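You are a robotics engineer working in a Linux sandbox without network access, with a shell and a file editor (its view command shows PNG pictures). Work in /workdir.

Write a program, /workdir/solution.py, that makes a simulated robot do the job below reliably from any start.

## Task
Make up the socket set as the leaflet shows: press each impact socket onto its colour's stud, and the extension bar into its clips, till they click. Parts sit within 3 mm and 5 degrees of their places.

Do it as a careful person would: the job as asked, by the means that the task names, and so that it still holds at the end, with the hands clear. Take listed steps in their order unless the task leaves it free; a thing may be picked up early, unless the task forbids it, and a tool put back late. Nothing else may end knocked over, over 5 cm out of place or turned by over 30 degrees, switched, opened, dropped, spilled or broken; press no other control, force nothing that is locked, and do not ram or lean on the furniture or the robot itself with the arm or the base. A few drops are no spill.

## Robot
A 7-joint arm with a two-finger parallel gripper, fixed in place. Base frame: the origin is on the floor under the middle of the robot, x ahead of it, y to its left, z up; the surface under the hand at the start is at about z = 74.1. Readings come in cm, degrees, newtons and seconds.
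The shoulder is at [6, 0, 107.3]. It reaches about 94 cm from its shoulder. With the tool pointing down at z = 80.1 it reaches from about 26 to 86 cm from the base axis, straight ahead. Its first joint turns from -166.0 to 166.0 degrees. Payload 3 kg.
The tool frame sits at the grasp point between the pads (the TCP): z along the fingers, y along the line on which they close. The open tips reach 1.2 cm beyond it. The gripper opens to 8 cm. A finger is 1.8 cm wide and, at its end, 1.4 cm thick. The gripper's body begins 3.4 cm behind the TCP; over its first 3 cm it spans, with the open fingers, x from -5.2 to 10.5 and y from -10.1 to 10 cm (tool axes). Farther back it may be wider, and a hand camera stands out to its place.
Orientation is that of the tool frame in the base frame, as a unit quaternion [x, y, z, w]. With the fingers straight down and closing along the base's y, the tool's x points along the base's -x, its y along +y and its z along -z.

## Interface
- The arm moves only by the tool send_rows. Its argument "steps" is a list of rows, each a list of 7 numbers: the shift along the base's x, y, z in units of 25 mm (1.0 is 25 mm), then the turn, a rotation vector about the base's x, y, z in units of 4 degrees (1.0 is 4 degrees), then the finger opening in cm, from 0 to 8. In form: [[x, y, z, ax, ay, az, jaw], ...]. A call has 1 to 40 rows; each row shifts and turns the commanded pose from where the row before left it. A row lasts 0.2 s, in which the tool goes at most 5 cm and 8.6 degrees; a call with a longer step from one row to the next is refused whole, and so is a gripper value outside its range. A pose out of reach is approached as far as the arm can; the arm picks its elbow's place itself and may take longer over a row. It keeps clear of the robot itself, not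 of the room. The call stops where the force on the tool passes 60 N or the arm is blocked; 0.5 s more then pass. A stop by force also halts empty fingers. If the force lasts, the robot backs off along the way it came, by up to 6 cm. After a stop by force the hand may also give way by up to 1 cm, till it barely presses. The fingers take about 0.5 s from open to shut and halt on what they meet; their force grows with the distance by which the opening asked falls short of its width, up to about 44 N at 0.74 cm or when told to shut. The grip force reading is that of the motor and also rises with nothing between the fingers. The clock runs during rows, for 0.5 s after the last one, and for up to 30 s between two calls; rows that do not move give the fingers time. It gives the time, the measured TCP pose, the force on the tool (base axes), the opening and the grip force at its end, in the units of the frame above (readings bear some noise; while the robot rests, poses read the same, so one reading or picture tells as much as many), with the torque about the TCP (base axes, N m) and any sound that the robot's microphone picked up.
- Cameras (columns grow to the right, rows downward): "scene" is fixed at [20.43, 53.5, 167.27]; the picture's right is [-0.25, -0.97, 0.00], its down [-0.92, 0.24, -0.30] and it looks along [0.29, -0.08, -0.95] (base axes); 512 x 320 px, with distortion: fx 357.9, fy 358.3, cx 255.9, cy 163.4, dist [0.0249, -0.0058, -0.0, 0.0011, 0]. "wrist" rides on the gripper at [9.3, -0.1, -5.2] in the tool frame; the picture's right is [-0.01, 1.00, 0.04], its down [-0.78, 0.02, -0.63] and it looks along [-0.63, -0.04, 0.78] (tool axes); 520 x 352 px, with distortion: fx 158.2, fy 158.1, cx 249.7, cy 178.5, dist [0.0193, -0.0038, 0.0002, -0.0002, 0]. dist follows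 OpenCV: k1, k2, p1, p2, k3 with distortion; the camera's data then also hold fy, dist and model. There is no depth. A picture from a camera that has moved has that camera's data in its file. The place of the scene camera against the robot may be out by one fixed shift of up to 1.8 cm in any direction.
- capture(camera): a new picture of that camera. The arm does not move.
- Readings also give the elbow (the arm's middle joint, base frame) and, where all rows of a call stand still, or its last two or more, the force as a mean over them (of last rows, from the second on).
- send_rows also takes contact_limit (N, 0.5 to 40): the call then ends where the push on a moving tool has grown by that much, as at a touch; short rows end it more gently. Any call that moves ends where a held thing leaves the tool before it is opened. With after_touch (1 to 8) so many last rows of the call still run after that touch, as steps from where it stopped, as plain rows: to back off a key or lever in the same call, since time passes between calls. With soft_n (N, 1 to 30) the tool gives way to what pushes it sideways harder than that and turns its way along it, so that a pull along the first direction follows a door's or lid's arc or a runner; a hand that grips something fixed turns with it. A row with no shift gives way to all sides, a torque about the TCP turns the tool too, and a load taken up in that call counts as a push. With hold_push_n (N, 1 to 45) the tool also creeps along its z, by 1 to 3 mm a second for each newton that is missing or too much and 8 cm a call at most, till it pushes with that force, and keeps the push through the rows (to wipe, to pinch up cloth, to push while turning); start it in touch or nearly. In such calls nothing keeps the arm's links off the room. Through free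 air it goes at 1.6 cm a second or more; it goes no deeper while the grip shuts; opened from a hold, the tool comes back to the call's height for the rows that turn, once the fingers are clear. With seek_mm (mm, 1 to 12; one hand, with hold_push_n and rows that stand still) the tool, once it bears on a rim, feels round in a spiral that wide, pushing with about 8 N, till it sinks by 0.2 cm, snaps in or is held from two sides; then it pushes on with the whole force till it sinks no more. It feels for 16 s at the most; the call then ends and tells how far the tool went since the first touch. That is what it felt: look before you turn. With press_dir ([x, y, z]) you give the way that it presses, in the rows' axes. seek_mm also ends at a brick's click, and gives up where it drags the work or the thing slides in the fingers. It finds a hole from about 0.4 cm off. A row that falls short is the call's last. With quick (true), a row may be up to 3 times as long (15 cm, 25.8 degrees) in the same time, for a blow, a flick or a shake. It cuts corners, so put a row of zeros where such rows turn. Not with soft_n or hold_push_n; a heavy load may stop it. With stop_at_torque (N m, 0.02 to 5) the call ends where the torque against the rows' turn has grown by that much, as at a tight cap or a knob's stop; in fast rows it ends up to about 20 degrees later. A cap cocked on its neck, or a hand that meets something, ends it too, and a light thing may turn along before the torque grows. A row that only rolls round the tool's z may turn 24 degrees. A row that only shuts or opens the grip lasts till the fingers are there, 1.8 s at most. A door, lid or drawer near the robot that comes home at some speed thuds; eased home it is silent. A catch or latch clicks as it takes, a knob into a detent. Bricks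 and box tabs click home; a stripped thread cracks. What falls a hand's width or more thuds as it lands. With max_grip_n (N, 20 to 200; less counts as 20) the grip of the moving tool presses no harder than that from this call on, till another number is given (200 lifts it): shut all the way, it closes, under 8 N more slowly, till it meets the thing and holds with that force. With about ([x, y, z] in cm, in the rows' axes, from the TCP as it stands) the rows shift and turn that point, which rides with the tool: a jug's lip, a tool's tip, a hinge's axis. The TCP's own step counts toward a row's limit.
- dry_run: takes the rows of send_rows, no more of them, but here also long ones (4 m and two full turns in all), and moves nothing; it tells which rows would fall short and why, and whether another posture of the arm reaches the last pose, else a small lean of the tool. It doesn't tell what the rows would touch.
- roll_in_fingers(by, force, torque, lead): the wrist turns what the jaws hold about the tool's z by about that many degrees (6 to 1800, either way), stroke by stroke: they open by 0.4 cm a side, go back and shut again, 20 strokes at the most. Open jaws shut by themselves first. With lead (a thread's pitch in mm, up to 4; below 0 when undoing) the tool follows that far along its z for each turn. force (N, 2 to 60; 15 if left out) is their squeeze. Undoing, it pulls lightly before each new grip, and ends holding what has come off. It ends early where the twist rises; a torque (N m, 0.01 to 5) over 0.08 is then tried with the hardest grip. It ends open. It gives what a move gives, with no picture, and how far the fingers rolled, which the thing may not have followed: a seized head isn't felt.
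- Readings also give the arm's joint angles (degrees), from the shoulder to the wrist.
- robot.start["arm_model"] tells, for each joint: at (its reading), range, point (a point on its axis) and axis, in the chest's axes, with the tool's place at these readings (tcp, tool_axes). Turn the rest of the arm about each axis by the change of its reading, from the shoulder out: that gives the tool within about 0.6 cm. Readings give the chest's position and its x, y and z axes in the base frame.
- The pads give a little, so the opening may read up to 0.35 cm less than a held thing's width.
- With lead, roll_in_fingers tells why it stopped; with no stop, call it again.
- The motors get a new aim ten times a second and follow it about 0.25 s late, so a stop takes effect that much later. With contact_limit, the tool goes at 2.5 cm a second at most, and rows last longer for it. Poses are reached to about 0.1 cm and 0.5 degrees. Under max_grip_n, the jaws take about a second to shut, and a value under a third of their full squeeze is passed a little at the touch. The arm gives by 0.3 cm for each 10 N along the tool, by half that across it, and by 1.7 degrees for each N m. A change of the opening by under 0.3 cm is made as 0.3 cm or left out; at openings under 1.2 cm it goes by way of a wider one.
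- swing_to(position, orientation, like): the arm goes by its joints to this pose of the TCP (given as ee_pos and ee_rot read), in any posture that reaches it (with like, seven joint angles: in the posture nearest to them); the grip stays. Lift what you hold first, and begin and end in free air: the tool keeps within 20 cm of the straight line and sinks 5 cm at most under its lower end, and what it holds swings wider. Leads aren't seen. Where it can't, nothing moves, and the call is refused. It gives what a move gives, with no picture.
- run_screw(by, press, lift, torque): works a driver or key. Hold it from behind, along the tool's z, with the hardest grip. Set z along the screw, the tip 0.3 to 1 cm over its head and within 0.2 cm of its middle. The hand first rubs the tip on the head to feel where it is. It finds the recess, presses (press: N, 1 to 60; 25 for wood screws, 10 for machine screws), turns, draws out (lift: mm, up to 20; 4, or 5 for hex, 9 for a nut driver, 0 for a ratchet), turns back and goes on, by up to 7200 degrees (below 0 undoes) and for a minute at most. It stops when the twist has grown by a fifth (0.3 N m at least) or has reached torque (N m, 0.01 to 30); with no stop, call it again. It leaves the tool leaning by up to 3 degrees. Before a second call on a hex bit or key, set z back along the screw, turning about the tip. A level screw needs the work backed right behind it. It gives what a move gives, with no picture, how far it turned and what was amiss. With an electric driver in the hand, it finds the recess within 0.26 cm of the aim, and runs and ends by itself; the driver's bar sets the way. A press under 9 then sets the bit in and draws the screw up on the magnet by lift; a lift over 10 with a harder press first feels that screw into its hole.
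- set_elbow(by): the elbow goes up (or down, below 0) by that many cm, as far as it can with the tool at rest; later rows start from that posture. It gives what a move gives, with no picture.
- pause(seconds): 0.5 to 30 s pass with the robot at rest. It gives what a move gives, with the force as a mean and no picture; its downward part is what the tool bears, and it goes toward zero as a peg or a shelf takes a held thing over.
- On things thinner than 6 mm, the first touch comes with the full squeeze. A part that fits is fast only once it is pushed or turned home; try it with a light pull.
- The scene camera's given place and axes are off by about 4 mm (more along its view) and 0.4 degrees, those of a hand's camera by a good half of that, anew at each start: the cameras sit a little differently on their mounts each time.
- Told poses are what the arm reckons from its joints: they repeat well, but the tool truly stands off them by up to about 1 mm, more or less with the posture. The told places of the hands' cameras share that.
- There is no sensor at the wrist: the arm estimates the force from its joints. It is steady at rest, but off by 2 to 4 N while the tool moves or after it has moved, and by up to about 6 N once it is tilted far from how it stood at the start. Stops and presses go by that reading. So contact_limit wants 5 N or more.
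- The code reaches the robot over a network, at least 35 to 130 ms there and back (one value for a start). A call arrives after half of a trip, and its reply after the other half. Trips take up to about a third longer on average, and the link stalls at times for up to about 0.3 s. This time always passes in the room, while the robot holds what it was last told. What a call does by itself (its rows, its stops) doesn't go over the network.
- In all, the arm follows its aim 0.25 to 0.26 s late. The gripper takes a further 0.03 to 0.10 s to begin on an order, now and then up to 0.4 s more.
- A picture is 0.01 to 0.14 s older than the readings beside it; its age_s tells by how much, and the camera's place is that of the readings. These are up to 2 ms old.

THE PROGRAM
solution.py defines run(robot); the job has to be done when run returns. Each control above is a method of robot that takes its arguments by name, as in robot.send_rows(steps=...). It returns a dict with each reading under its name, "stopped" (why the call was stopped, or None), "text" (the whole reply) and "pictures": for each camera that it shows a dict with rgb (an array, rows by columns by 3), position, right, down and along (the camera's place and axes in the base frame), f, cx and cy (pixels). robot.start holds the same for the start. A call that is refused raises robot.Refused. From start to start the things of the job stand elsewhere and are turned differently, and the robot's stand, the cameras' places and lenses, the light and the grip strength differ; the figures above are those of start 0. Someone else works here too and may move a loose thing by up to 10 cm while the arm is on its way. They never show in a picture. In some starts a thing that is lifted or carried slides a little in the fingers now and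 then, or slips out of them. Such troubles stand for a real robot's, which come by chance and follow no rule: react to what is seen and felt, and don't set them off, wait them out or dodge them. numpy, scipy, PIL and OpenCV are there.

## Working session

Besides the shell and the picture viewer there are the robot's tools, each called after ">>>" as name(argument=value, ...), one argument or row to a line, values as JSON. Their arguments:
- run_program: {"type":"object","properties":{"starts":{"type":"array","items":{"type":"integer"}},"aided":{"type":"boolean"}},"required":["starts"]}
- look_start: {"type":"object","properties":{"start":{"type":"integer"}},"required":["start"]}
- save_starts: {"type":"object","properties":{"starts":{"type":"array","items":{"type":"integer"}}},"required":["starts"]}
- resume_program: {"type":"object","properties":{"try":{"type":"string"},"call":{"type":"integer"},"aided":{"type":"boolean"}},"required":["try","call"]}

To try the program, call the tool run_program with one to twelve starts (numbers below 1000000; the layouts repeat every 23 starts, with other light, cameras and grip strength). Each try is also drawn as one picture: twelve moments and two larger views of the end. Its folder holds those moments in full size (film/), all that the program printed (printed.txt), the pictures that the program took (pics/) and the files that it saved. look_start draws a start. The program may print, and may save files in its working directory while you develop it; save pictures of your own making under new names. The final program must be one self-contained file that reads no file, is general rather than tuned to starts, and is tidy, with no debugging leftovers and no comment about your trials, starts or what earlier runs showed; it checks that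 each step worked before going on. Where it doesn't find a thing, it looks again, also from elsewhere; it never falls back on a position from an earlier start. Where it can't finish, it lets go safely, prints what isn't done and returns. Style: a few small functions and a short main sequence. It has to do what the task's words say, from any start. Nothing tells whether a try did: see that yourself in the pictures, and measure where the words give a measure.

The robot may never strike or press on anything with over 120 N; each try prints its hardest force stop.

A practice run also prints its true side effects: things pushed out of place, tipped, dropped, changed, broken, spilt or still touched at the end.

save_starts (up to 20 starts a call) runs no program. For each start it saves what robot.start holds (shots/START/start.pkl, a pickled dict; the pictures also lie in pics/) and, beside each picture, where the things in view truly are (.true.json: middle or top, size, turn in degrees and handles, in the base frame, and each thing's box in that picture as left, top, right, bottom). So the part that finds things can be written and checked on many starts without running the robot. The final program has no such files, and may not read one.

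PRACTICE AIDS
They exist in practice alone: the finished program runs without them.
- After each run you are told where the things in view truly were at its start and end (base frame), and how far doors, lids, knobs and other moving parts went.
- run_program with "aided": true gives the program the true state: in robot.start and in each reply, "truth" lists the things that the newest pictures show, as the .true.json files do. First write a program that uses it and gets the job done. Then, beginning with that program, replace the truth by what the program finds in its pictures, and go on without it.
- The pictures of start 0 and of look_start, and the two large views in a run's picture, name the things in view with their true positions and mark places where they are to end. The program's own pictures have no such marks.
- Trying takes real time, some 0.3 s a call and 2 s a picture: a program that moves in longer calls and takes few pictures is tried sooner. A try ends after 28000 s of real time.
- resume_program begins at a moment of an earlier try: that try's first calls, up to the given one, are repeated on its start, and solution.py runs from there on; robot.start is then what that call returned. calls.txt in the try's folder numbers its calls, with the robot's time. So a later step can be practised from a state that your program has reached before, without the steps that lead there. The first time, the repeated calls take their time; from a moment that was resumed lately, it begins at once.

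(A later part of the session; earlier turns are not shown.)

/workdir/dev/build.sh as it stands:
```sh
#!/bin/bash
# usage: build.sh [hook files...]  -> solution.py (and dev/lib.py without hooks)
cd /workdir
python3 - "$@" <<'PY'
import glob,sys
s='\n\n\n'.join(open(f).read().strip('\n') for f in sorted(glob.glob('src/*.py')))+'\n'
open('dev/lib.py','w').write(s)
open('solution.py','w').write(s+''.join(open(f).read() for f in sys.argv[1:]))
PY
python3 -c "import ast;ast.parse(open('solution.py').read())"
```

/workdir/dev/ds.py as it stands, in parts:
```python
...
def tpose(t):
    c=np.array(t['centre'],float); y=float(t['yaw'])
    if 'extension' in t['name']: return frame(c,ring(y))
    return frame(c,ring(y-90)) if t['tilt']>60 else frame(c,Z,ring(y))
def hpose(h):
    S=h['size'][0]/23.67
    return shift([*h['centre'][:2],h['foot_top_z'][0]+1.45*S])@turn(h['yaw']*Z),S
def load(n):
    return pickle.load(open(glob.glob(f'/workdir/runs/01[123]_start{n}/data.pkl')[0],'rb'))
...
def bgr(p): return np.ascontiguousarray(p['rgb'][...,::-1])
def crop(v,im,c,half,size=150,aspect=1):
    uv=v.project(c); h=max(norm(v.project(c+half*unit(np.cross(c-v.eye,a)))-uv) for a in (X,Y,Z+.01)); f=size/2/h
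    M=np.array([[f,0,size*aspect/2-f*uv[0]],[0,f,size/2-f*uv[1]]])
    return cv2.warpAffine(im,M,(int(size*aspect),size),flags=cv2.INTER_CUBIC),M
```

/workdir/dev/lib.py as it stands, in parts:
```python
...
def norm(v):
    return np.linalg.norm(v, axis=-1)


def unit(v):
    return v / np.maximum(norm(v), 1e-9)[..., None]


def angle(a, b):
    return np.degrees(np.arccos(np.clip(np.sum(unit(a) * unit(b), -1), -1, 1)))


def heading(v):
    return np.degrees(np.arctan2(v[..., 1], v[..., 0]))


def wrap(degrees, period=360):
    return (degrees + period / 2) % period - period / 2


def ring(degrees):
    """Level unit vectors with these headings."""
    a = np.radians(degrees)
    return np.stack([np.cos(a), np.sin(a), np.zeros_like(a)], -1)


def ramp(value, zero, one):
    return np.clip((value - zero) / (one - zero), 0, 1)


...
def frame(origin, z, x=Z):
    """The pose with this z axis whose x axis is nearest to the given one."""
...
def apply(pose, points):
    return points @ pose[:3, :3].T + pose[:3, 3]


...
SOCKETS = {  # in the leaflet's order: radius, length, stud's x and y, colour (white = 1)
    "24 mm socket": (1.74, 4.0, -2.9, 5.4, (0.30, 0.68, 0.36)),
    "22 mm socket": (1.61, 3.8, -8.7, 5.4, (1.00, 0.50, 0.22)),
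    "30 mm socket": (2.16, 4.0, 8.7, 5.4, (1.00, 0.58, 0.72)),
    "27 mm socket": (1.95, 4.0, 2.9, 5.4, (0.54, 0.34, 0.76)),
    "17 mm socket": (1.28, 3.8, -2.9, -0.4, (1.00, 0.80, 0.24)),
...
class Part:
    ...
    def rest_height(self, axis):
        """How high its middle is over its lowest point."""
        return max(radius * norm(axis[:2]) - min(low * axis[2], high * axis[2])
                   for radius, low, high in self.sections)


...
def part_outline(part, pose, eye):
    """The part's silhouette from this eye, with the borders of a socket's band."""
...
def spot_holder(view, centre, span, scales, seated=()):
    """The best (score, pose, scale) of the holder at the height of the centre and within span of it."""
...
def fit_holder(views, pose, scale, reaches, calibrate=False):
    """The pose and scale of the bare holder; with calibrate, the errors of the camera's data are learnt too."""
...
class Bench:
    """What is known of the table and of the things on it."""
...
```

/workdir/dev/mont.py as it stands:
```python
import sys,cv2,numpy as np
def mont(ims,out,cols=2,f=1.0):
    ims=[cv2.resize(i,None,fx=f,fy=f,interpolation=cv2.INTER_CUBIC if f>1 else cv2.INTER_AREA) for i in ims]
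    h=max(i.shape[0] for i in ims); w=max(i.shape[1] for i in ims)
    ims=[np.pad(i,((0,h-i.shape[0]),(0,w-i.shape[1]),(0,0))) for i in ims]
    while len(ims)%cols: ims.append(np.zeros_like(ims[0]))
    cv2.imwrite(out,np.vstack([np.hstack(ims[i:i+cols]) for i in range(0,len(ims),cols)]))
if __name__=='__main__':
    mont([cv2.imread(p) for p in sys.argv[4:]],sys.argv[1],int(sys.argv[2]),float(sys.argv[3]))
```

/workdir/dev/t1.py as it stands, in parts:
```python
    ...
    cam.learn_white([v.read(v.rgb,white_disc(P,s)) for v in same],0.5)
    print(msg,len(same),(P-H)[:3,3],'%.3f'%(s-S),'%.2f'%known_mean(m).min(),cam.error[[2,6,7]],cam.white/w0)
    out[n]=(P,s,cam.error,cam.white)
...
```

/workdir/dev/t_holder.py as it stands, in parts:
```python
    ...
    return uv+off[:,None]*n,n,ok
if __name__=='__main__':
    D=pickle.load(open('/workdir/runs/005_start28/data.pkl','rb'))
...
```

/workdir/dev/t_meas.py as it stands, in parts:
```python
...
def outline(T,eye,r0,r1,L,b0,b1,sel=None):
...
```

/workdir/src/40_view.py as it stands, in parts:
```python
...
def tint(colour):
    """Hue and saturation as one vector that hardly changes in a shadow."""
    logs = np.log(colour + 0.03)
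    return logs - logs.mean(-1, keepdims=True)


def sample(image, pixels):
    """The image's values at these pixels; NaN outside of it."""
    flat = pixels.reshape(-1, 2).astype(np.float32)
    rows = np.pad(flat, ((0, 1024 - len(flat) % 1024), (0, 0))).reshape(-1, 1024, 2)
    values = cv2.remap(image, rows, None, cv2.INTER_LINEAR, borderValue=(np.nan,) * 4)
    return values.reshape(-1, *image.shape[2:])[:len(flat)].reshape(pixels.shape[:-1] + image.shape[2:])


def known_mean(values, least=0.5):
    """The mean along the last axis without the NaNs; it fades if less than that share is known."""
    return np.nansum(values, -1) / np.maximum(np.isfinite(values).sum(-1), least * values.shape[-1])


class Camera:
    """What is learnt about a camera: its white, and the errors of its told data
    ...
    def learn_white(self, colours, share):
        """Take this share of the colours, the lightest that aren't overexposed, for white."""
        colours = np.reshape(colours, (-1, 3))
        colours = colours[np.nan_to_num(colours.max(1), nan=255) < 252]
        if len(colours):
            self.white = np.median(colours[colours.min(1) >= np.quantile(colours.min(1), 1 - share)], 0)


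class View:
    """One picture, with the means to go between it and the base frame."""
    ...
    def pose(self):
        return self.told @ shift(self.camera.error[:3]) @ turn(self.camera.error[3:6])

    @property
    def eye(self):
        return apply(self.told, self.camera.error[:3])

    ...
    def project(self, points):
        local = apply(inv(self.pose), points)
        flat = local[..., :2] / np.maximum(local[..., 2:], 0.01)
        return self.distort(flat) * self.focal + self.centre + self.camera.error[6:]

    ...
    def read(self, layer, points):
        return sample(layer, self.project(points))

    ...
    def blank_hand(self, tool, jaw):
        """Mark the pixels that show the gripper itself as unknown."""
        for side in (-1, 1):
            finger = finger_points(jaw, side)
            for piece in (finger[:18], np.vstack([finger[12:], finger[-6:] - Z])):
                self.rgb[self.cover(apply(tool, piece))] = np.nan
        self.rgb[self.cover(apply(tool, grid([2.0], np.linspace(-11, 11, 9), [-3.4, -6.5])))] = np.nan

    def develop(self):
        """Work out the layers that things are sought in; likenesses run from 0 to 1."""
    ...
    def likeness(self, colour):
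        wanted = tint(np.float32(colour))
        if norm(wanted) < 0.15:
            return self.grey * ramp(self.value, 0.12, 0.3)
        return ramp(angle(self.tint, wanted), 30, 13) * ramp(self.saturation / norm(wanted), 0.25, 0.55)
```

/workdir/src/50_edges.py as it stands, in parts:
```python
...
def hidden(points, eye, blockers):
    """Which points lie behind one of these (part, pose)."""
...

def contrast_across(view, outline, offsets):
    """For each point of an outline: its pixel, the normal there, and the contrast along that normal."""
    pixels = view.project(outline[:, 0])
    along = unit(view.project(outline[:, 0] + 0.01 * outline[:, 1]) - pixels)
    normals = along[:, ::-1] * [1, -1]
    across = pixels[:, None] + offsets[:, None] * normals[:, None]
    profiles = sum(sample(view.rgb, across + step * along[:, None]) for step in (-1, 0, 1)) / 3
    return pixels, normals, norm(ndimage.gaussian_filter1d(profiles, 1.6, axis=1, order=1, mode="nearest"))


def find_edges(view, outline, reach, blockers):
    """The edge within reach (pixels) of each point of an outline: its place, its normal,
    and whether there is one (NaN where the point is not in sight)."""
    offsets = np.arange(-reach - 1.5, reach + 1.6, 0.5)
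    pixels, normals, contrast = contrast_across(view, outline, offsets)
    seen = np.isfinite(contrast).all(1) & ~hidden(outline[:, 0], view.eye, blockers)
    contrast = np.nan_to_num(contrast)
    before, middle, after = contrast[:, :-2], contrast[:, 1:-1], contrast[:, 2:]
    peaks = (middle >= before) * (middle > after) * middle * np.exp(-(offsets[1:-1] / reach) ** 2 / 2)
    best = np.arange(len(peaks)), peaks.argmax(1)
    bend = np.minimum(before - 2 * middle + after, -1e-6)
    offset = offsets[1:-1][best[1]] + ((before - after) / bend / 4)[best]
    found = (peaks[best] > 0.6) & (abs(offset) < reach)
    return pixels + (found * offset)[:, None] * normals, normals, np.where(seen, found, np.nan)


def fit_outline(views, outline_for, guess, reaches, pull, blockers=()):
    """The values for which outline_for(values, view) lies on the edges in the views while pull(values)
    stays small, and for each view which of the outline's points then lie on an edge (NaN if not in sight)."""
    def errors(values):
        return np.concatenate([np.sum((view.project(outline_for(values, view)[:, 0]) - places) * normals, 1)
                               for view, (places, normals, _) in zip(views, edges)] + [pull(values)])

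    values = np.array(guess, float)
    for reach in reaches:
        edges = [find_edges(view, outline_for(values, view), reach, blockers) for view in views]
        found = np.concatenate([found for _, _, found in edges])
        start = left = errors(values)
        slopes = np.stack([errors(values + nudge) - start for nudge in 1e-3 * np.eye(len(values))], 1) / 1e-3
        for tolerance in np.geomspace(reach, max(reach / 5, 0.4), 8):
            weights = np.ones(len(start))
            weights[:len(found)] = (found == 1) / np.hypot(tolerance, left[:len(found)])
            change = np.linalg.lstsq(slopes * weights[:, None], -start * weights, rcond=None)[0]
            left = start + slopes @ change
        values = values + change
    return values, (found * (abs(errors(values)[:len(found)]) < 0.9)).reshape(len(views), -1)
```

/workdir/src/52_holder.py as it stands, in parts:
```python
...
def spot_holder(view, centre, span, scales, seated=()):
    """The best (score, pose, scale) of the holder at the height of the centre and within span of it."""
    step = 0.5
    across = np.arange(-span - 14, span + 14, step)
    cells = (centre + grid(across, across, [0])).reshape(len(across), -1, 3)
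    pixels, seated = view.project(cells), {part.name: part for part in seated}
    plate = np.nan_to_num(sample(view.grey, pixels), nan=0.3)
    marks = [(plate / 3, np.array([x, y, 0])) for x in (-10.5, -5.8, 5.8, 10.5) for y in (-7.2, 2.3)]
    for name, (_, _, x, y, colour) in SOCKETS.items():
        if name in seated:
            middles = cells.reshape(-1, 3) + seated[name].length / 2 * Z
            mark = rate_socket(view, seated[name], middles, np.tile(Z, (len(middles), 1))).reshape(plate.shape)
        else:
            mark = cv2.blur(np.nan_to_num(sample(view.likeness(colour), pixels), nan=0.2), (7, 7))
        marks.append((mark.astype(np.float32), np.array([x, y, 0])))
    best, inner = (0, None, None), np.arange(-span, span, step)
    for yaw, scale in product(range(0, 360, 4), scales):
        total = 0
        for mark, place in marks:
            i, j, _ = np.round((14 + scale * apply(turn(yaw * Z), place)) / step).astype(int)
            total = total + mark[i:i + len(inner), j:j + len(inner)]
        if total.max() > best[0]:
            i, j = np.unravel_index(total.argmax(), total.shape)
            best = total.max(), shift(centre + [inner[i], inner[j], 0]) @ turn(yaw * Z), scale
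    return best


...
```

View /workdir/v/a.png

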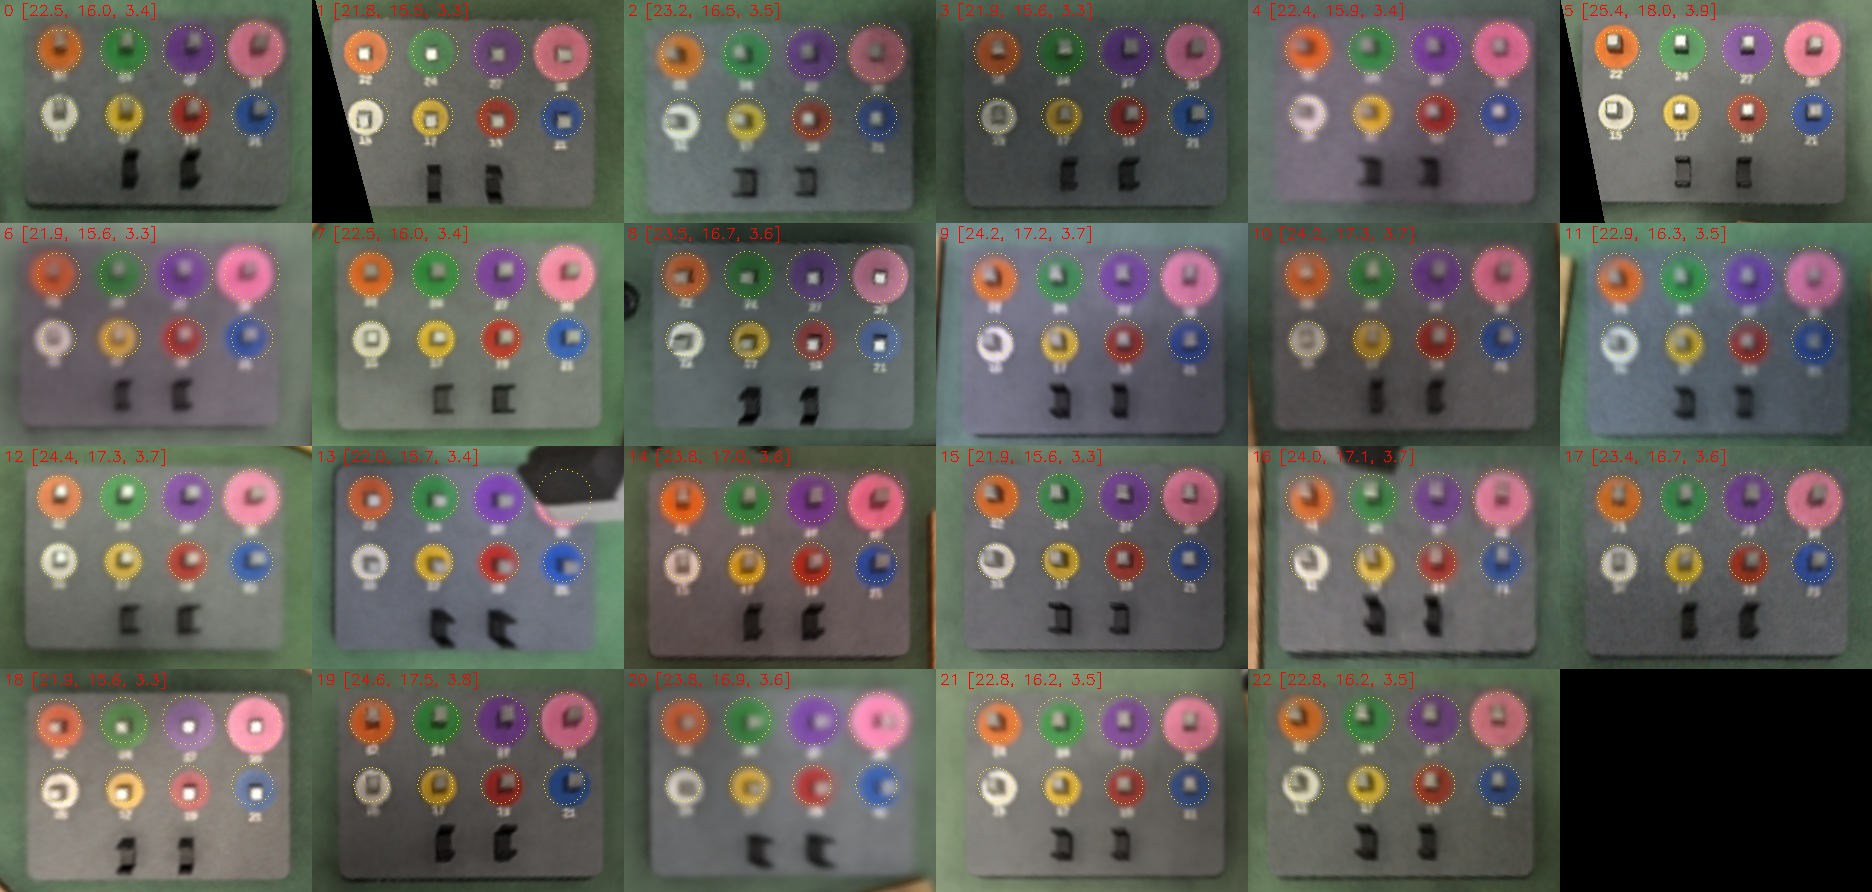

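```bash
cd /workdir/dev && python3 - <<'EOF'
from ds import *
ims=[]
for n in (0,12,22,3):
    D=load(n); d=D[2]; H,S=hpose(d['all']['socket holder']); v=View(d['pic'],Camera()); v.camera.learn_white(v.rgb,0.04); v.develop()
    print(n,H[:3,3],heading(H[:3,0]),v.camera.white)
    for name,(r,l,x,y,c) in SOCKETS.items():
        P=apply(H,S*(np.array([x,y,0])+(r+0.3+0.9)/2*ring(np.arange(0,360,15))))
        print('  ',name[:2],np.nanmedian(v.read(v.tint,P),0),tint(np.array(c)),np.nanmean(v.read(v.likeness(c),P)).round(2))
    print(spot_holder(v,H[:3,3],10,(S,))[0],spot_holder(v,np.array([55,0,75.5]),45,(S,))[0])
EOF
```

```text
0 [48.8  53.4  75.48] -42.0 [175. 172. 149.]
   24 [-0.29  0.37 -0.08] [-0.31  0.46 -0.14] 0.88
   22 [ 0.49 -0.01 -0.48] [ 0.69  0.03 -0.72] 0.87
   30 [ 0.24 -0.26  0.01] [ 0.28 -0.24 -0.04] 0.97
   27 [ 0.03 -0.37  0.35] [ 0.04 -0.4   0.36] 0.92
   17 [ 0.29  0.18 -0.47] [ 0.52  0.3  -0.82] 0.77
   15 [-0.02 -0.    0.02] [0. 0. 0.] 1.0
   21 [-0.42 -0.06  0.48] [-0.47 -0.05  0.52] 0.88
   19 [ 0.5  -0.23 -0.27] [ 0.7  -0.28 -0.42] 0.83
8.60583 4.1702824
12 [35.9  52.3  76.09] 61.0 [230. 222. 191.]
   24 [-0.24  0.29 -0.05] [-0.31  0.46 -0.14] 0.97
   22 [ 0.37 -0.06 -0.31] [ 0.69  0.03 -0.72] 0.74
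   30 [ 0.19 -0.23  0.04] [ 0.28 -0.24 -0.04] 0.77
   27 [ 0.   -0.34  0.34] [ 0.04 -0.4   0.36] 1.0
   17 [ 0.24  0.13 -0.38] [ 0.52  0.3  -0.82] 0.56
   15 [-0.02 -0.01  0.03] [0. 0. 0.] 1.0
   21 [-0.41 -0.07  0.49] [-0.47 -0.05  0.52] 0.96
   19 [ 0.46 -0.22 -0.24] [ 0.7  -0.28 -0.42] 0.8
8.10478 4.4666667
22 [45.1 51.5 74.8] -39.0 [186. 175. 150.]
   24 [-0.27  0.31 -0.04] [-0.31  0.46 -0.14] 0.83
   22 [ 0.37  0.   -0.38] [ 0.69  0.03 -0.72] 0.68
   30 [ 0.25 -0.23 -0.02] [ 0.28 -0.24 -0.04] 1.0
   27 [ 0.01 -0.33  0.31] [ 0.04 -0.4   0.36] 0.94
   17 [ 0.21  0.15 -0.36] [ 0.52  0.3  -0.82] 0.57
   15 [-0.03  0.01  0.03] [0. 0. 0.] 1.0
   21 [-0.4  -0.07  0.48] [-0.47 -0.05  0.52] 0.99
   19 [ 0.43 -0.17 -0.26] [ 0.7  -0.28 -0.42] 0.82
8.464922 4.4666667
3 [65.2  -3.   76.34] -102.0 [173. 172. 153.]
   24 [-0.28  0.36 -0.08] [-0.31  0.46 -0.14] 0.98
   22 [ 0.52 -0.06 -0.46] [ 0.69  0.03 -0.72] 0.96
   30 [ 0.23 -0.29  0.05] [ 0.28 -0.24 -0.04] 0.8
   27 [-0.01 -0.36  0.37] [ 0.04 -0.4   0.36] 0.99
   17 [ 0.23  0.1  -0.34] [ 0.52  0.3  -0.82] 0.65
   15 [-0.01 -0.01  0.02] [0. 0. 0.] 1.0
   21 [-0.41 -0.05  0.46] [-0.47 -0.05  0.52] 0.87
   19 [ 0.4  -0.24 -0.17] [ 0.7  -0.28 -0.42] 0.74
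8.169398 8.2613
```

```bash
cd /workdir/dev && python3 - <<'EOF'
from ds import *
for n in (1,2,8,9):
    D=load(n); H,S=hpose(D[0]['all']['socket holder'])
    cam=Camera(); vs=[View(d['pic'],cam) for d in D[:11]]; cam.learn_white([v.rgb for v in vs[:4]],0.04); w0=cam.white
    for v,d in zip(vs,D): v.blank_hand(d['tool'],d['gap']); v.develop()
    r=[spot_holder(v,np.array([55,0,75.5]),45,(0.94,1.0,1.06)) for v in vs[:4]]; k=np.argmax([x[0] for x in r]); sc,P,s=r[k]
    def pr(m): print(n,(P-H)[:3,3],'%.3f'%(s-S),'%.1f'%wrap(heading(P[:3,0])-heading(H[:3,0])),known_mean(m))
    P,s,m=fit_holder([vs[k]],P,s,(4,3,2)); pr(m); P,s,m=fit_holder(vs[:4],P,s,(6,5,4,3,2)); pr(m); P,s,m=fit_holder(vs,P,s,(5,4,3,2,1.5),True); pr(m)
    cam.error=np.zeros(8); P,s,m=fit_holder(vs,H,S,(5,4,3,2,1.5),True); pr(m); print(cam.error)
EOF
```

```text
1 [-0.41 -0.14  0.14] 0.008 -0.4 [0.98]
1 [-0.44 -0.06  0.53] -0.001 -0.3 [0.86 0.99 0.99 0.89]
1 [-0.28 -0.07 -0.13] 0.001 -0.2 [0.88 0.99 0.98 0.95 0.93 0.97 0.33 0.94 0.47 0.31 0.27]
1 [-0.01 -0.02 -0.06] 0.004 -0.2 [0.87 0.98 0.98 0.96 0.99 0.97 0.95 0.94 0.92 0.95 0.94]
[ 0.01  0.17  0.47  0.06  0.02 -0.11  0.15 -0.5 ]
2 [-0.19 -0.56 -0.51] 0.038 0.5 [0.97]
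2 [-0.74 -0.04  1.01] -0.007 0.6 [0.94 0.96 0.99 0.8 ]
2 [-0.65 -0.07  0.19] -0.006 0.3 [0.97 0.98 0.99 0.95 0.28 0.47 0.4  0.96 0.21 0.43 0.33]
2 [ 0.    0.03 -0.01] 0.006 0.4 [0.96 0.98 0.99 0.95 0.53 0.79 0.95 0.95 0.9  0.95 0.97]
[ 0.08  0.37  0.77  0.02 -0.07  0.12 -0.08  0.01]
8 [-1.05  0.35  0.95] -0.020 -0.3 [0.97]
8 [-0.47 -0.01  0.38] -0.005 -0.3 [0.54 0.99 0.97 0.89]
8 [-0.33  0.12 -0.27] -0.003 0.3 [0.97 1.   1.   0.95 0.27 0.98 0.25 0.95 0.77 0.24 0.26]
8 [ 0.05 -0.14 -0.11] 0.004 -0.0 [0.97 1.   1.   0.95 0.47 0.98 0.95 0.95 0.91 0.95 0.97]
[-0.29  0.36  0.31 -0.02  0.18 -0.15 -0.06 -0.01]
9 [-0.29 -0.43 -0.22] 0.016 0.2 [0.97]
9 [-0.69 -0.1   0.62] -0.009 0.0 [0.79 0.96 0.97 0.39]
9 [-0.61 -0.31 -0.45] -0.008 -0.4 [0.98 0.98 0.98 0.92 0.77 0.17 0.29 0.96 0.6  0.34 0.32]
9 [-0.04 -0.   -0.1 ] 0.000 0.0 [0.98 0.98 0.98 0.92 0.75 0.64 0.95 0.95 0.9  0.95 0.96]
[ 0.23  0.18  0.48 -0.19  0.08  0.17  0.19  0.18]
```

```bash
cd /workdir && python3 - <<'EOF'
s=open('/workdir/src/50_edges.py').read()
a=s.index("def contrast_across"); 
s=s[:a]+'''def contrast_across(view, outline, offsets):
    """For each point of an outline: its pixel, the normal there, and the contrast along that normal."""
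    pixels = view.project(outline[:, 0])
    along = unit(view.project(outline[:, 0] + 0.01 * outline[:, 1]) - pixels)
    normals = along[:, ::-1] * [1, -1]
    across = pixels[:, None] + offsets[:, None] * normals[:, None]
    profiles = sum(sample(view.rgb, across + step * along[:, None]) for step in (-1, 0, 1)) / 3
    return pixels, normals, norm(ndimage.gaussian_filter1d(profiles, 1.6, 1, order=1, mode="nearest", truncate=2.5))


def find_edges(view, outline, reach, blockers):
    """The edge within reach (cm) of each point of an outline: its place, its normal,
    and whether there is one (NaN where the point is not in sight)."""
    depths = np.maximum(apply(inv(view.pose), outline[:, 0])[:, 2:], 1)
    reach = np.clip(reach * view.focal[0] / depths, 1.6, 14)
    offsets = np.arange(-reach.max() - 1.5, reach.max() + 1.6, 0.5)
    pixels, normals, contrast = contrast_across(view, outline, offsets)
    seen = ~np.any(np.isnan(contrast) & (abs(offsets) < reach / 2), 1) & ~hidden(outline[:, 0], view.eye, blockers)
    before, middle, after, offsets = contrast[:, :-2], contrast[:, 1:-1], contrast[:, 2:], offsets[1:-1]
    peaks = np.where((middle >= before) & (middle > after) & (abs(offsets) < reach), middle, 0)
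    best = np.arange(len(peaks)), np.argmax(peaks * np.exp(-(offsets / reach) ** 2 / 2), 1)
    found = peaks[best] > 0.6
    offset = offsets + (before - after) / np.minimum(before - 2 * middle + after, -1e-6) / 4
    return pixels + np.where(found, offset[best], 0)[:, None] * normals, normals, np.where(seen, found, np.nan)


'''+s[s.index("def fit_outline"):]
s=s.replace("np.geomspace(reach, max(reach / 5, 0.4), 8)","np.geomspace(10 * reach, max(2 * reach, 0.4), 8)")
open('/workdir/src/50_edges.py','w').write(s)
s=open('/workdir/src/52_holder.py').read().replace("plate / 3","plate / 8")
open('/workdir/src/52_holder.py','w').write(s)
s=open('/workdir/dev/t1.py').read().replace("np.array([55,0,75.5]),45","np.array([20,0,75.5]),75").replace("(4,3,2)","(0.8,0.5,0.3)").replace("P,s,m=fit_holder(vs[:4],P,s,(6,5,4,3,2)); ","").replace("(5,4,3,2,1.5)","(1.2,1.2,1.0,0.8,0.6,0.4,0.25,0.15)").replace("known_mean(m).min()","known_mean(m.ravel(),0)")
open('/workdir/dev/t1.py','w').write(s)
EOF
dev/build.sh; cd dev; python3 t1.py
```

```text
 0 scene 7.2 [ 0.2 -1.4 -2. ] wrist 7.1 [ 0.2  0.1 -2. ] 11 [-0.01  0.03  0.01] 0.003 0.95 [ 0.29 -0.01  0.12] [1.03 1.05 1.07]
 1 scene 6.5 [-0.3  0.4  3. ] wrist 6.4 [-0.3 -0.1 -1. ] 11 [-0.01 -0.02 -0.06] 0.004 0.96 [ 0.48  0.16 -0.5 ] [1.12 1.12 1.1 ]
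 2 scene 5.8 [-0.3  0.5 -1. ] wrist 6.9 [-0.3 -0.5  3. ] 11 [ 0.    0.03 -0.01] 0.006 0.96 [ 0.77 -0.08 -0.  ] [1.1  1.13 1.16]
 3 scene 6.7 [ 1.8 -0.5  2. ] wrist 6.7 [ 0.3 -0.5  2. ] 11 [-0.03 -0.07 -0.09] 0.002 0.96 [ 0.2   0.34 -0.02] [1.01 1.03 1.06]
 4 scene 6.4 [-1.3  1.   0. ] wrist 6.8 [-0.8  0.   0. ] 11 [ 0.04 -0.05 -0.04] 0.002 0.96 [-0.1   0.08  0.47] [0.98 0.98 1.  ]
 5 scene 6.9 [-0.5  0.5 -0. ] wrist 7.1 [ 0.  0. -0.] 11 [ 0.11 -0.07 -0.03] 0.000 0.95 [ 0.52  0.28 -0.27] [1.03 1.05 1.04]
 6 scene 6.8 [ 1.9  0.7 -1. ] wrist 6.5 [-0.1  0.7 -1. ] 11 [-0.03  0.02 -0.02] 0.003 0.97 [-0.35  0.06  0.13] [1.03 1.06 1.1 ]
 7 scene 6.8 [0.8 0.5 1. ] wrist 7.1 [-0.2  0.   1. ] 7 [ 0.02 -0.02  0.  ] 0.004 0.98 [0.4  0.55 0.05] [1.06 1.07 1.16]
 8 scene 6.4 [-0.8  0.4  2. ] wrist 6.7 [-1.3  0.4  2. ] 11 [-0.35  0.32 -0.3 ] -0.004 0.76 [ 0.45 -0.36  1.  ] [1.09 1.11 1.15]
 9 scene 6.8 [-0.5  0.9  2. ] wrist 6.8 [-0.5 -0.6  2. ] 11 [-0.04 -0.   -0.1 ] 0.000 0.95 [0.48 0.19 0.18] [1.03 1.05 1.07]
10 scene 7.4 [0.3 0.3 1. ] wrist 7.1 [-0.2 -0.2  1. ] 11 [-0.05 -0.01 -0.03] -0.001 0.95 [-0.02  0.06  0.56] [1.14 1.17 1.19]
11 scene 6.5 [-1.2  0.  -1. ] wrist 6.8 [-0.7  0.  -1. ] 11 [-0.05 -0.01  0.  ] 0.004 0.96 [ 0.21 -0.01  0.22] [1.09 1.1  1.13]
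12 scene 4.8 [ 1.1 -1.3 -1. ] wrist 7.0 [-0.4  0.2 -1. ] 11 [ 0.05  0.03 -0.02] 0.000 0.96 [-0.24  0.31  0.13] [1.01 1.03 1.07]
13 scene 5.9 [0.4 1.2 1. ] wrist 4.9 [-0.1  0.2 -3. ] 11 [-0.07  0.02  0.05] 0.003 0.97 [-0.33  0.07  0.11] [1.02 1.02 1.05]
14 scene 7.0 [-1.   1.2 -2. ] wrist 7.3 [-0.5 -0.3 -2. ] 11 [-0.01 -0.01 -0.06] 0.006 0.95 [0.13 0.27 0.2 ] [1.09 1.12 1.15]
15 scene 6.6 [-1.2 -1.3  2. ] wrist 6.9 [-0.2 -0.3  2. ] 11 [-0.04 -0.01 -0.04] 0.001 0.90 [-0.01  0.49  0.37] [1.12 1.14 1.15]
16 scene 7.0 [ 1.4 -0.6 -1. ] wrist 7.2 [ 0.4  0.4 -1. ] 11 [ 0.04 -0.04 -0.1 ] 0.001 0.94 [-0.41 -0.01  0.12] [1.18 1.2  1.16]
17 scene 3.9 [-0.1  0.7 -2. ] wrist 6.8 [-0.1 -0.3  2. ] 11 [-0.04 -0.03 -0.03] 0.002 0.95 [ 0.39 -0.27  0.46] [1.13 1.16 1.19]
18 scene 5.5 [ 0.9 -0.6  1. ] wrist 6.1 [-0.6 -0.6  1. ] 11 [-0.01 -0.04  0.02] 0.005 0.97 [ 0.25 -0.07  0.22] [1.07 1.1  1.13]
19 scene 7.4 [-0.3 -0.2 -1. ] wrist 7.2 [-0.8 -0.2 -1. ] 11 [ 0.08 -0.07 -0.01] 0.005 0.95 [0.54 0.11 0.01] [1.04 1.1  1.14]
20 scene 7.0 [1.1 1.9 1. ] wrist 7.0 [ 0.1 -0.1  1. ] 8 [ 0.07 -0.05  0.07] 0.002 0.95 [0.02 0.42 0.08] [1.11 1.15 1.16]
21 scene 6.4 [ 1.  -0.3 -1. ] wrist 6.6 [-0.5  0.2  3. ] 11 [-0.13 -0.11 -0.12] 0.000 0.96 [-0.3 -0.4  0.1] [0.98 1.01 1.06]
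22 scene 7.1 [ 0.4  0.5 -1. ] wrist 6.8 [-0.1  0.  -1. ] 6 [-0.09 -0.17  0.44] -0.000 0.96 [0.36 0.57 1.15] [1.16 1.19 1.21]
```

```bash
cd /workdir
cat > src/54_parts.py <<'EOF'
# ---------------------------------------------------------------- finding the parts


def facing_points(view, middles, axes):
    """A function that lays points (toward the eye, sideways, along the axis) on each of these cylinders."""
    toward = view.eye - middles
    toward = unit(toward - axes * np.sum(toward * axes, -1, keepdims=True))
    frames = np.stack([toward, np.cross(axes, toward), axes], 1)
    return lambda points: view.project(middles[:, None] + points @ frames)


def hoops(radius, heights, degrees):
    return np.vstack([radius * ring(np.array(degrees)) + height * Z for height in heights])


def rate_socket(view, part, middles, axes):
    """From 0 to 1, how well the view shows this socket at each of these places."""
    place, radius, length = facing_points(view, middles, axes), part.radius, part.length
    front = (-56, -28, 0, 28, 56)
    near = np.where(np.sum((view.eye - middles) * axes, -1) > 0, 1, -1)[:, None, None] * Z + X + Y
    band = place(hoops(radius, length * np.array([0.11, 0.25]), front))
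    walls = [place(hoops(radius, length * np.array(heights), front)) for heights in ([0.44], [-0.07, -0.43])]
    end = place(near * hoops(0.7 * radius, [length / 2], range(90, 271, 45)))
    round_it = place(near * np.vstack([hoops(radius + 0.35, length * np.array([-0.35, 0, 0.35]), (-88, 88)),
                                       hoops(radius + 0.3, [length / 2 + 0.3], range(120, 241, 40)),
                                       hoops(radius + 0.3, [-length / 2 - 0.3], range(-60, 61, 40))]))
    dark = known_mean(sample(view.value, np.concatenate(walls, 1))) + 0.02
    score = known_mean(sample(view.likeness(part.colour), band))
    score *= ramp(known_mean(sample(view.value, band)) / dark / part.colour.mean() ** 0.6, 1.2, 2.4) ** 0.5
    score *= np.prod([0.1 + 0.9 * known_mean(sample(view.black, pixels)) for pixels in walls + [end]], 0) ** 0.7
    lighter = ramp(sample(view.value, round_it) / dark[:, None], 1.1, 1.8)
    return score * known_mean(np.maximum(lighter, 1 - sample(view.black, round_it))) ** 2


def rate_bar(view, part, middles, axes):
    """From 0 to 1, how well the view shows the bar at each of these places: grey, and unlike what is beside it."""
    place, score = facing_points(view, middles, axes), 1
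    (thick, start, neck), (shaft, _, _), (tip, _, end) = part.sections
    for radius, heights, outward in ((thick, np.linspace(start + 0.4, neck - 0.3, 3), None),
                                     (shaft, np.linspace(neck + 1.1, 0, 4), None),
                                     (tip, np.linspace(1.5, end - 0.5, 5), None),
                                     (thick, [start + 0.4], -Z), (tip, [end - 0.4], Z)):
        inner = hoops(0.6 * radius, heights, (-90, 90))
        outer = hoops(radius + 0.5, heights, (-90, 90)) if outward is None else inner + (0.6 + radius / 2) * outward
        inner, outer = place(inner), place(outer)
        unlike = (ramp(norm(sample(view.tint, inner) - sample(view.tint, outer)), 0.04, 0.25)
                  + 0.5 * ramp(abs(np.log(sample(view.value + 0.03, inner) / sample(view.value + 0.03, outer))), 0.1, 0.6))
        grey = sample(view.grey, inner) * ramp(sample(view.value, inner), 0.08, 0.2)
        score = score * (0.1 + 0.9 * known_mean(grey * np.minimum(unlike, 1), 0.3)) ** (1 if outward is None else 0.4)
    return score


def rate(view, part, middles, axes):
    return (rate_socket if part.is_socket else rate_bar)(view, part, middles, axes)


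def seed_rays(view, part, height, near, within):
    """Rays through the pixels that look most like the part's band or shaft, where they pass near that place."""
    size = int(view.focal[0] * part.radius / max(view.eye[2] - height, 8)) // 2 * 2 + 3
    if part.is_socket:
        promise = np.nan_to_num(view.likeness(part.colour)) * cv2.blur(np.nan_to_num(view.black), (2 * size + 1,) * 2)
    else:
        grey = np.nan_to_num(view.grey * ramp(view.value, 0.1, 0.3))
        promise = grey - cv2.blur(grey, (4 * size + 1,) * 2)
    promise = cv2.GaussianBlur(promise, (0, 0), size / 5)
    rows, columns = np.nonzero((promise == cv2.dilate(promise, np.ones((size, size)))) & (promise > 0.04))
    rays = view.rays(np.stack([columns, rows], 1)[np.argsort(-promise[rows, columns])])
    spots = view.eye + rays * (height - view.eye[2]) / np.minimum(rays[:, 2:], -0.01)
    return rays[norm((spots - near)[:, :2]) < within][:150]


def improve(view, part, middles, axes, spreads):
    """Hill-climb from each of these places; gives the scores, middles and axes reached."""
    random, rows = np.random.default_rng(0), np.arange(len(middles))
    for spread in spreads:
        moves, tilts = random.normal(0, spread, (2, 40, 3)) * np.linspace(0, 1.5, 40)[:, None]
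        middles, axes = middles[:, None] + moves * [1, 1, 0.3], unit(axes[:, None] + tilts * [1, 1, 0.3] / part.length)
        scores = rate(view, part, middles.reshape(-1, 3), axes.reshape(-1, 3)).reshape(len(rows), -1)
        scores, middles, axes = (values[rows, scores.argmax(1)] for values in (scores, middles, axes))
    return scores, middles, axes


def spot_part(view, part, ground, near, within, count=4):
    """The likeliest (score, pose) of the part, lying or standing at about that ground height near a place."""
    rays = seed_rays(view, part, ground + 2, near, within)[:, None]
    if part.is_socket:
        axes = np.vstack([Z, -Z, ring(np.arange(0, 360, 20))])
        seen = 0.18 * part.length * axes - part.radius * unit(rays - axes * np.sum(rays * axes, -1, keepdims=True))
    else:
        axes = np.repeat(ring(np.arange(0, 360, 6)), 9, 0)
        seen = axes * np.tile(np.linspace(-6, 4, 9), 60)[:, None] + 0 * rays
    heights = ground + np.array([part.rest_height(axis) for axis in axes]) + seen[..., 2]
    middles = view.eye + rays * ((heights - view.eye[2]) / rays[..., 2])[..., None] - seen
    if not len(rays):
        return []
    scores = rate(view, part, middles.reshape(-1, 3), np.tile(axes, (len(rays), 1))).reshape(len(rays), -1)
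    scores[scores < np.sort(scores, 1)[:, -3:-2]] = 0
    best = np.unravel_index(np.argsort(-scores, None)[:10 * count], scores.shape)
    scores, middles, axes = improve(view, part, middles[best], axes[best[1]], (0.6, 0.5, 0.35, 0.25, 0.15))
    found = []
    for i in np.argsort(-scores):
        if all(norm(middles[i] - pose[:3, 3]) > 1.5 or axes[i] @ pose[:3, 2] < 0.7 for _, pose in found):
            found.append((scores[i], frame(middles[i], axes[i])))
    return found[:count]
EOF
python3 - <<'EOF'
s=open('/workdir/src/40_view.py').read()
s=s[:s.index("        return self\n\n    def likeness")]+'''        self.likenesses = {(1, 1, 1): self.grey * ramp(self.value, 0.1, 0.25)}
        return self

    def likeness(self, colour):
        if tuple(colour) not in self.likenesses:
            wanted = tint(np.float32(colour))
            self.likenesses[tuple(colour)] = (ramp(angle(self.tint, wanted), 32, 14)
                                              * ramp(self.saturation / norm(wanted), 0.25, 0.6))
        return self.likenesses[tuple(colour)]
'''
open('/workdir/src/40_view.py','w').write(s)
EOF
dev/build.sh; cat >> dev/ds.py <<'EOF'
def setup(n):
    P,s,err,white=pickle.load(open('/workdir/dev/calib.pkl','rb'))[n]; cam=Camera(); cam.error,cam.white=err,white; D=load(n)
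    def view(d):
        v=View(d['pic'],cam); v.blank_hand(d['tool'],d['gap']); return v.develop()
    return D,Bench(P,s),view
EOF
cat > dev/t2.py <<'EOF'
from ds import *
from multiprocessing import Pool
def one(n):
    D,b,view=setup(n); t0=time.time(); vs=[view(d) for d in D[:6]]; msg='%2d'%n
    for p in b.parts:
        T=tpose(D[5]['all'][p.name]); L=[]
        for v in vs: L+=spot_part(v,p,b.table+0.45,b.holder[:3,3],50)
        M=np.array([x[1] for x in L]); ok=norm(M[:,:2,3]-T[:2,3])<2.5; sc=np.array([x[0] for x in L])
        vi=np.repeat(np.arange(6),4)[:len(L)]
        near=norm(M[:,None,:2,3]-M[None,:,:2,3])<2
        tot=sum((near*sc*(vi==k)).max(1) for k in range(6))
        msg+=' | %s %.1f/%.1f%s'%(p.name[:2],(tot*ok).max(),(tot*(norm(M[:,:2,3]-T[:2,3])>4.5)).max(),' ' if ok[tot.argmax()] else '*')
    return msg+' %.0fs'%(time.time()-t0)
if __name__=='__main__':
    for m in Pool(2).imap(one,range(23)): print(m)
EOF
cd dev; OMP_NUM_THREADS=1 python3 t2.py
```

```text
 0 | 24 0.2/0.2* | 22 0.4/0.6* | 30 0.7/0.1  | 27 1.4/0.1  | 17 0.8/0.4  | 15 1.0/2.1* | 21 0.4/0.2  | 19 2.0/0.4  | ex 3.2/0.7  6s
 1 | 24 2.2/0.1  | 22 0.9/0.7  | 30 1.2/0.1  | 27 0.3/0.1  | 17 1.4/0.5  | 15 1.1/0.6  | 21 0.8/0.1  | 19 0.7/0.4  | ex 3.0/0.6  6s
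 2 | 24 1.6/0.1  | 22 0.5/0.3  | 30 1.6/0.1  | 27 0.5/0.1  | 17 0.5/0.6* | 15 0.2/0.6* | 21 0.7/0.0  | 19 0.7/0.3  | ex 2.0/0.4  6s
 3 | 24 1.9/0.1  | 22 1.4/0.6  | 30 1.5/0.3  | 27 1.3/0.1  | 17 1.2/1.3* | 15 0.9/0.7  | 21 0.9/0.2  | 19 1.0/1.0* | ex 2.6/0.8  6s
 4 | 24 0.8/0.1  | 22 0.4/0.3  | 30 0.8/0.1  | 27 0.5/0.1  | 17 0.6/0.5  | 15 0.7/0.3  | 21 1.0/0.2  | 19 0.6/0.2  | ex 2.9/0.6  6s
 5 | 24 1.1/0.0  | 22 1.0/0.4  | 30 1.3/0.3  | 27 1.3/0.1  | 17 1.4/0.8  | 15 0.0/0.5* | 21 0.8/0.0  | 19 1.2/0.4  | ex 4.0/0.3  4s
 6 | 24 1.1/0.0  | 22 0.2/0.1  | 30 1.2/0.1  | 27 1.1/0.0  | 17 0.0/0.1* | 15 1.0/0.5  | 21 0.2/0.1  | 19 0.5/0.2* | ex 1.7/0.4  5s
 7 | 24 0.7/0.2  | 22 1.0/0.2  | 30 0.5/0.1  | 27 0.5/0.0  | 17 0.1/1.2* | 15 0.0/0.7* | 21 0.6/0.0  | 19 0.8/0.7  | ex 2.3/0.5  6s
 8 | 24 2.7/0.0  | 22 0.9/0.5  | 30 0.1/0.5* | 27 1.8/0.1  | 17 0.7/0.5  | 15 0.4/0.6* | 21 0.5/0.1  | 19 1.7/0.9  | ex 2.6/0.7  6s
 9 | 24 1.3/0.1  | 22 1.0/0.8  | 30 1.1/0.1  | 27 0.4/0.1  | 17 1.5/0.7  | 15 0.8/0.4  | 21 1.3/0.0  | 19 0.7/0.9* | ex 3.0/0.5  6s
10 | 24 1.1/0.1  | 22 1.4/0.4  | 30 0.6/0.2  | 27 0.4/0.1  | 17 0.9/1.6* | 15 0.2/0.7* | 21 0.5/0.1  | 19 1.0/0.3  | ex 4.2/0.8  6s
11 | 24 1.0/0.1  | 22 0.1/0.4* | 30 1.3/0.1  | 27 0.1/0.1  | 17 0.5/0.1  | 15 1.1/0.3  | 21 1.1/0.1  | 19 1.5/0.1  | ex 3.9/0.7  6s
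12 | 24 0.7/0.1  | 22 0.2/0.2  | 30 0.2/0.0  | 27 0.1/0.1  | 17 0.5/0.3  | 15 0.0/0.2* | 21 0.3/0.0  | 19 0.3/0.4* | ex 0.9/0.3* 5s
13 | 24 0.5/0.2  | 22 0.4/0.0  | 30 0.3/0.0  | 27 0.5/0.0  | 17 0.2/0.5* | 15 0.1/0.4* | 21 0.4/0.0  | 19 0.0/0.3* | ex 2.5/0.5  5s
14 | 24 1.3/0.0  | 22 0.2/0.2* | 30 0.1/0.2* | 27 0.3/0.1  | 17 0.6/0.4  | 15 0.9/0.3  | 21 1.0/0.2  | 19 0.6/0.3* | ex 1.1/0.6  6s
15 | 24 2.2/0.1  | 22 0.7/0.6  | 30 0.1/0.4* | 27 0.6/0.2  | 17 1.3/0.5  | 15 1.1/0.7  | 21 1.1/0.2  | 19 2.9/0.9  | ex 1.5/0.7  6s
16 | 24 0.0/0.1* | 22 0.7/0.3  | 30 0.9/0.5  | 27 0.5/0.1  | 17 0.4/0.2  | 15 1.4/0.5  | 21 0.6/0.2  | 19 1.0/0.7  | ex 2.7/0.4  6s
17 | 24 0.6/0.1  | 22 0.2/0.2  | 30 1.7/0.1  | 27 0.1/0.1* | 17 0.2/0.3* | 15 0.8/0.5  | 21 1.0/0.2  | 19 0.3/0.2  | ex 3.2/0.5  6s
18 | 24 0.1/0.1  | 22 0.3/0.2  | 30 1.4/0.2  | 27 1.0/0.1  | 17 0.5/0.1  | 15 0.3/0.5* | 21 1.1/0.0  | 19 0.7/0.4  | ex 2.6/0.7  6s
19 | 24 1.5/0.1  | 22 1.9/0.4  | 30 1.4/0.2  | 27 1.9/0.1  | 17 0.5/2.0* | 15 0.3/2.5* | 21 0.9/0.2  | 19 0.6/0.5  | ex 2.6/0.7  6s
20 | 24 0.0/0.1* | 22 1.4/0.2  | 30 0.8/0.1  | 27 1.0/0.0  | 17 0.5/1.0* | 15 0.0/0.6* | 21 0.5/0.0  | 19 0.5/1.1* | ex 3.6/0.4  5s
21 | 24 1.1/0.0  | 22 0.4/1.0* | 30 1.2/0.1  | 27 0.0/0.1* | 17 1.9/0.7  | 15 0.0/0.7* | 21 0.7/0.1  | 19 1.9/0.3  | ex 2.1/0.8  4s
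22 | 24 1.2/0.2  | 22 0.4/0.6* | 30 1.1/0.1  | 27 0.1/0.2* | 17 0.7/0.4  | 15 1.1/0.7  | 21 0.6/0.1  | 19 1.1/0.2  | ex 2.8/0.6  6s
```

```bash
cd /workdir/dev && cat > t3.py <<'EOF'
from ds import *
ims=[]
for a in sys.argv[1:]:
    n,k=a.split(':'); D,b,view=setup(int(n)); p=[p for p in b.parts if p.name[:2]==k][0]; T=tpose(D[5]['all'][p.name]); F=[]
    for d in D[:6]:
        v=view(d); L=spot_part(v,p,b.table+0.45,b.holder[:3,3],50)
        s=max([0]+[s for s,P in L if norm((P-T)[:2,3])<2.5]); F+=[(s,P,v,d) for s,P in L if norm((P-T)[:2,3])>2.5]
        im,_=crop(v,bgr(d['pic']),T[:3,3],4.5,180); cv2.putText(im,'%s %.2f %.2f'%(a,s,improve(v,p,T[None,:3,3],T[None,:3,2],(.2,.2,.1))[0][0]),(3,15),0,.5,(0,255,255)); ims.append(im)
    for s,P,v,d in sorted(F,key=lambda f:-f[0])[:3]:
        im,M=crop(v,bgr(d['pic']),P[:3,3],4.5,180); cv2.putText(im,'%.2f'%s,(3,15),0,.5,(0,0,255)); ims.append(im)
        for q in v.project(part_outline(p,P,v.eye)[:,0])@M[:,:2].T+M[:,2]: cv2.circle(im,tuple(q.round().astype(int)),1,(255,255,0))
mont(ims,'/workdir/v/a.png',9)
EOF
python3 t3.py 0:24 5:15 7:17 19:15 13:19 21:27 16:24 20:19 15:30
```

```text
(no output)
```

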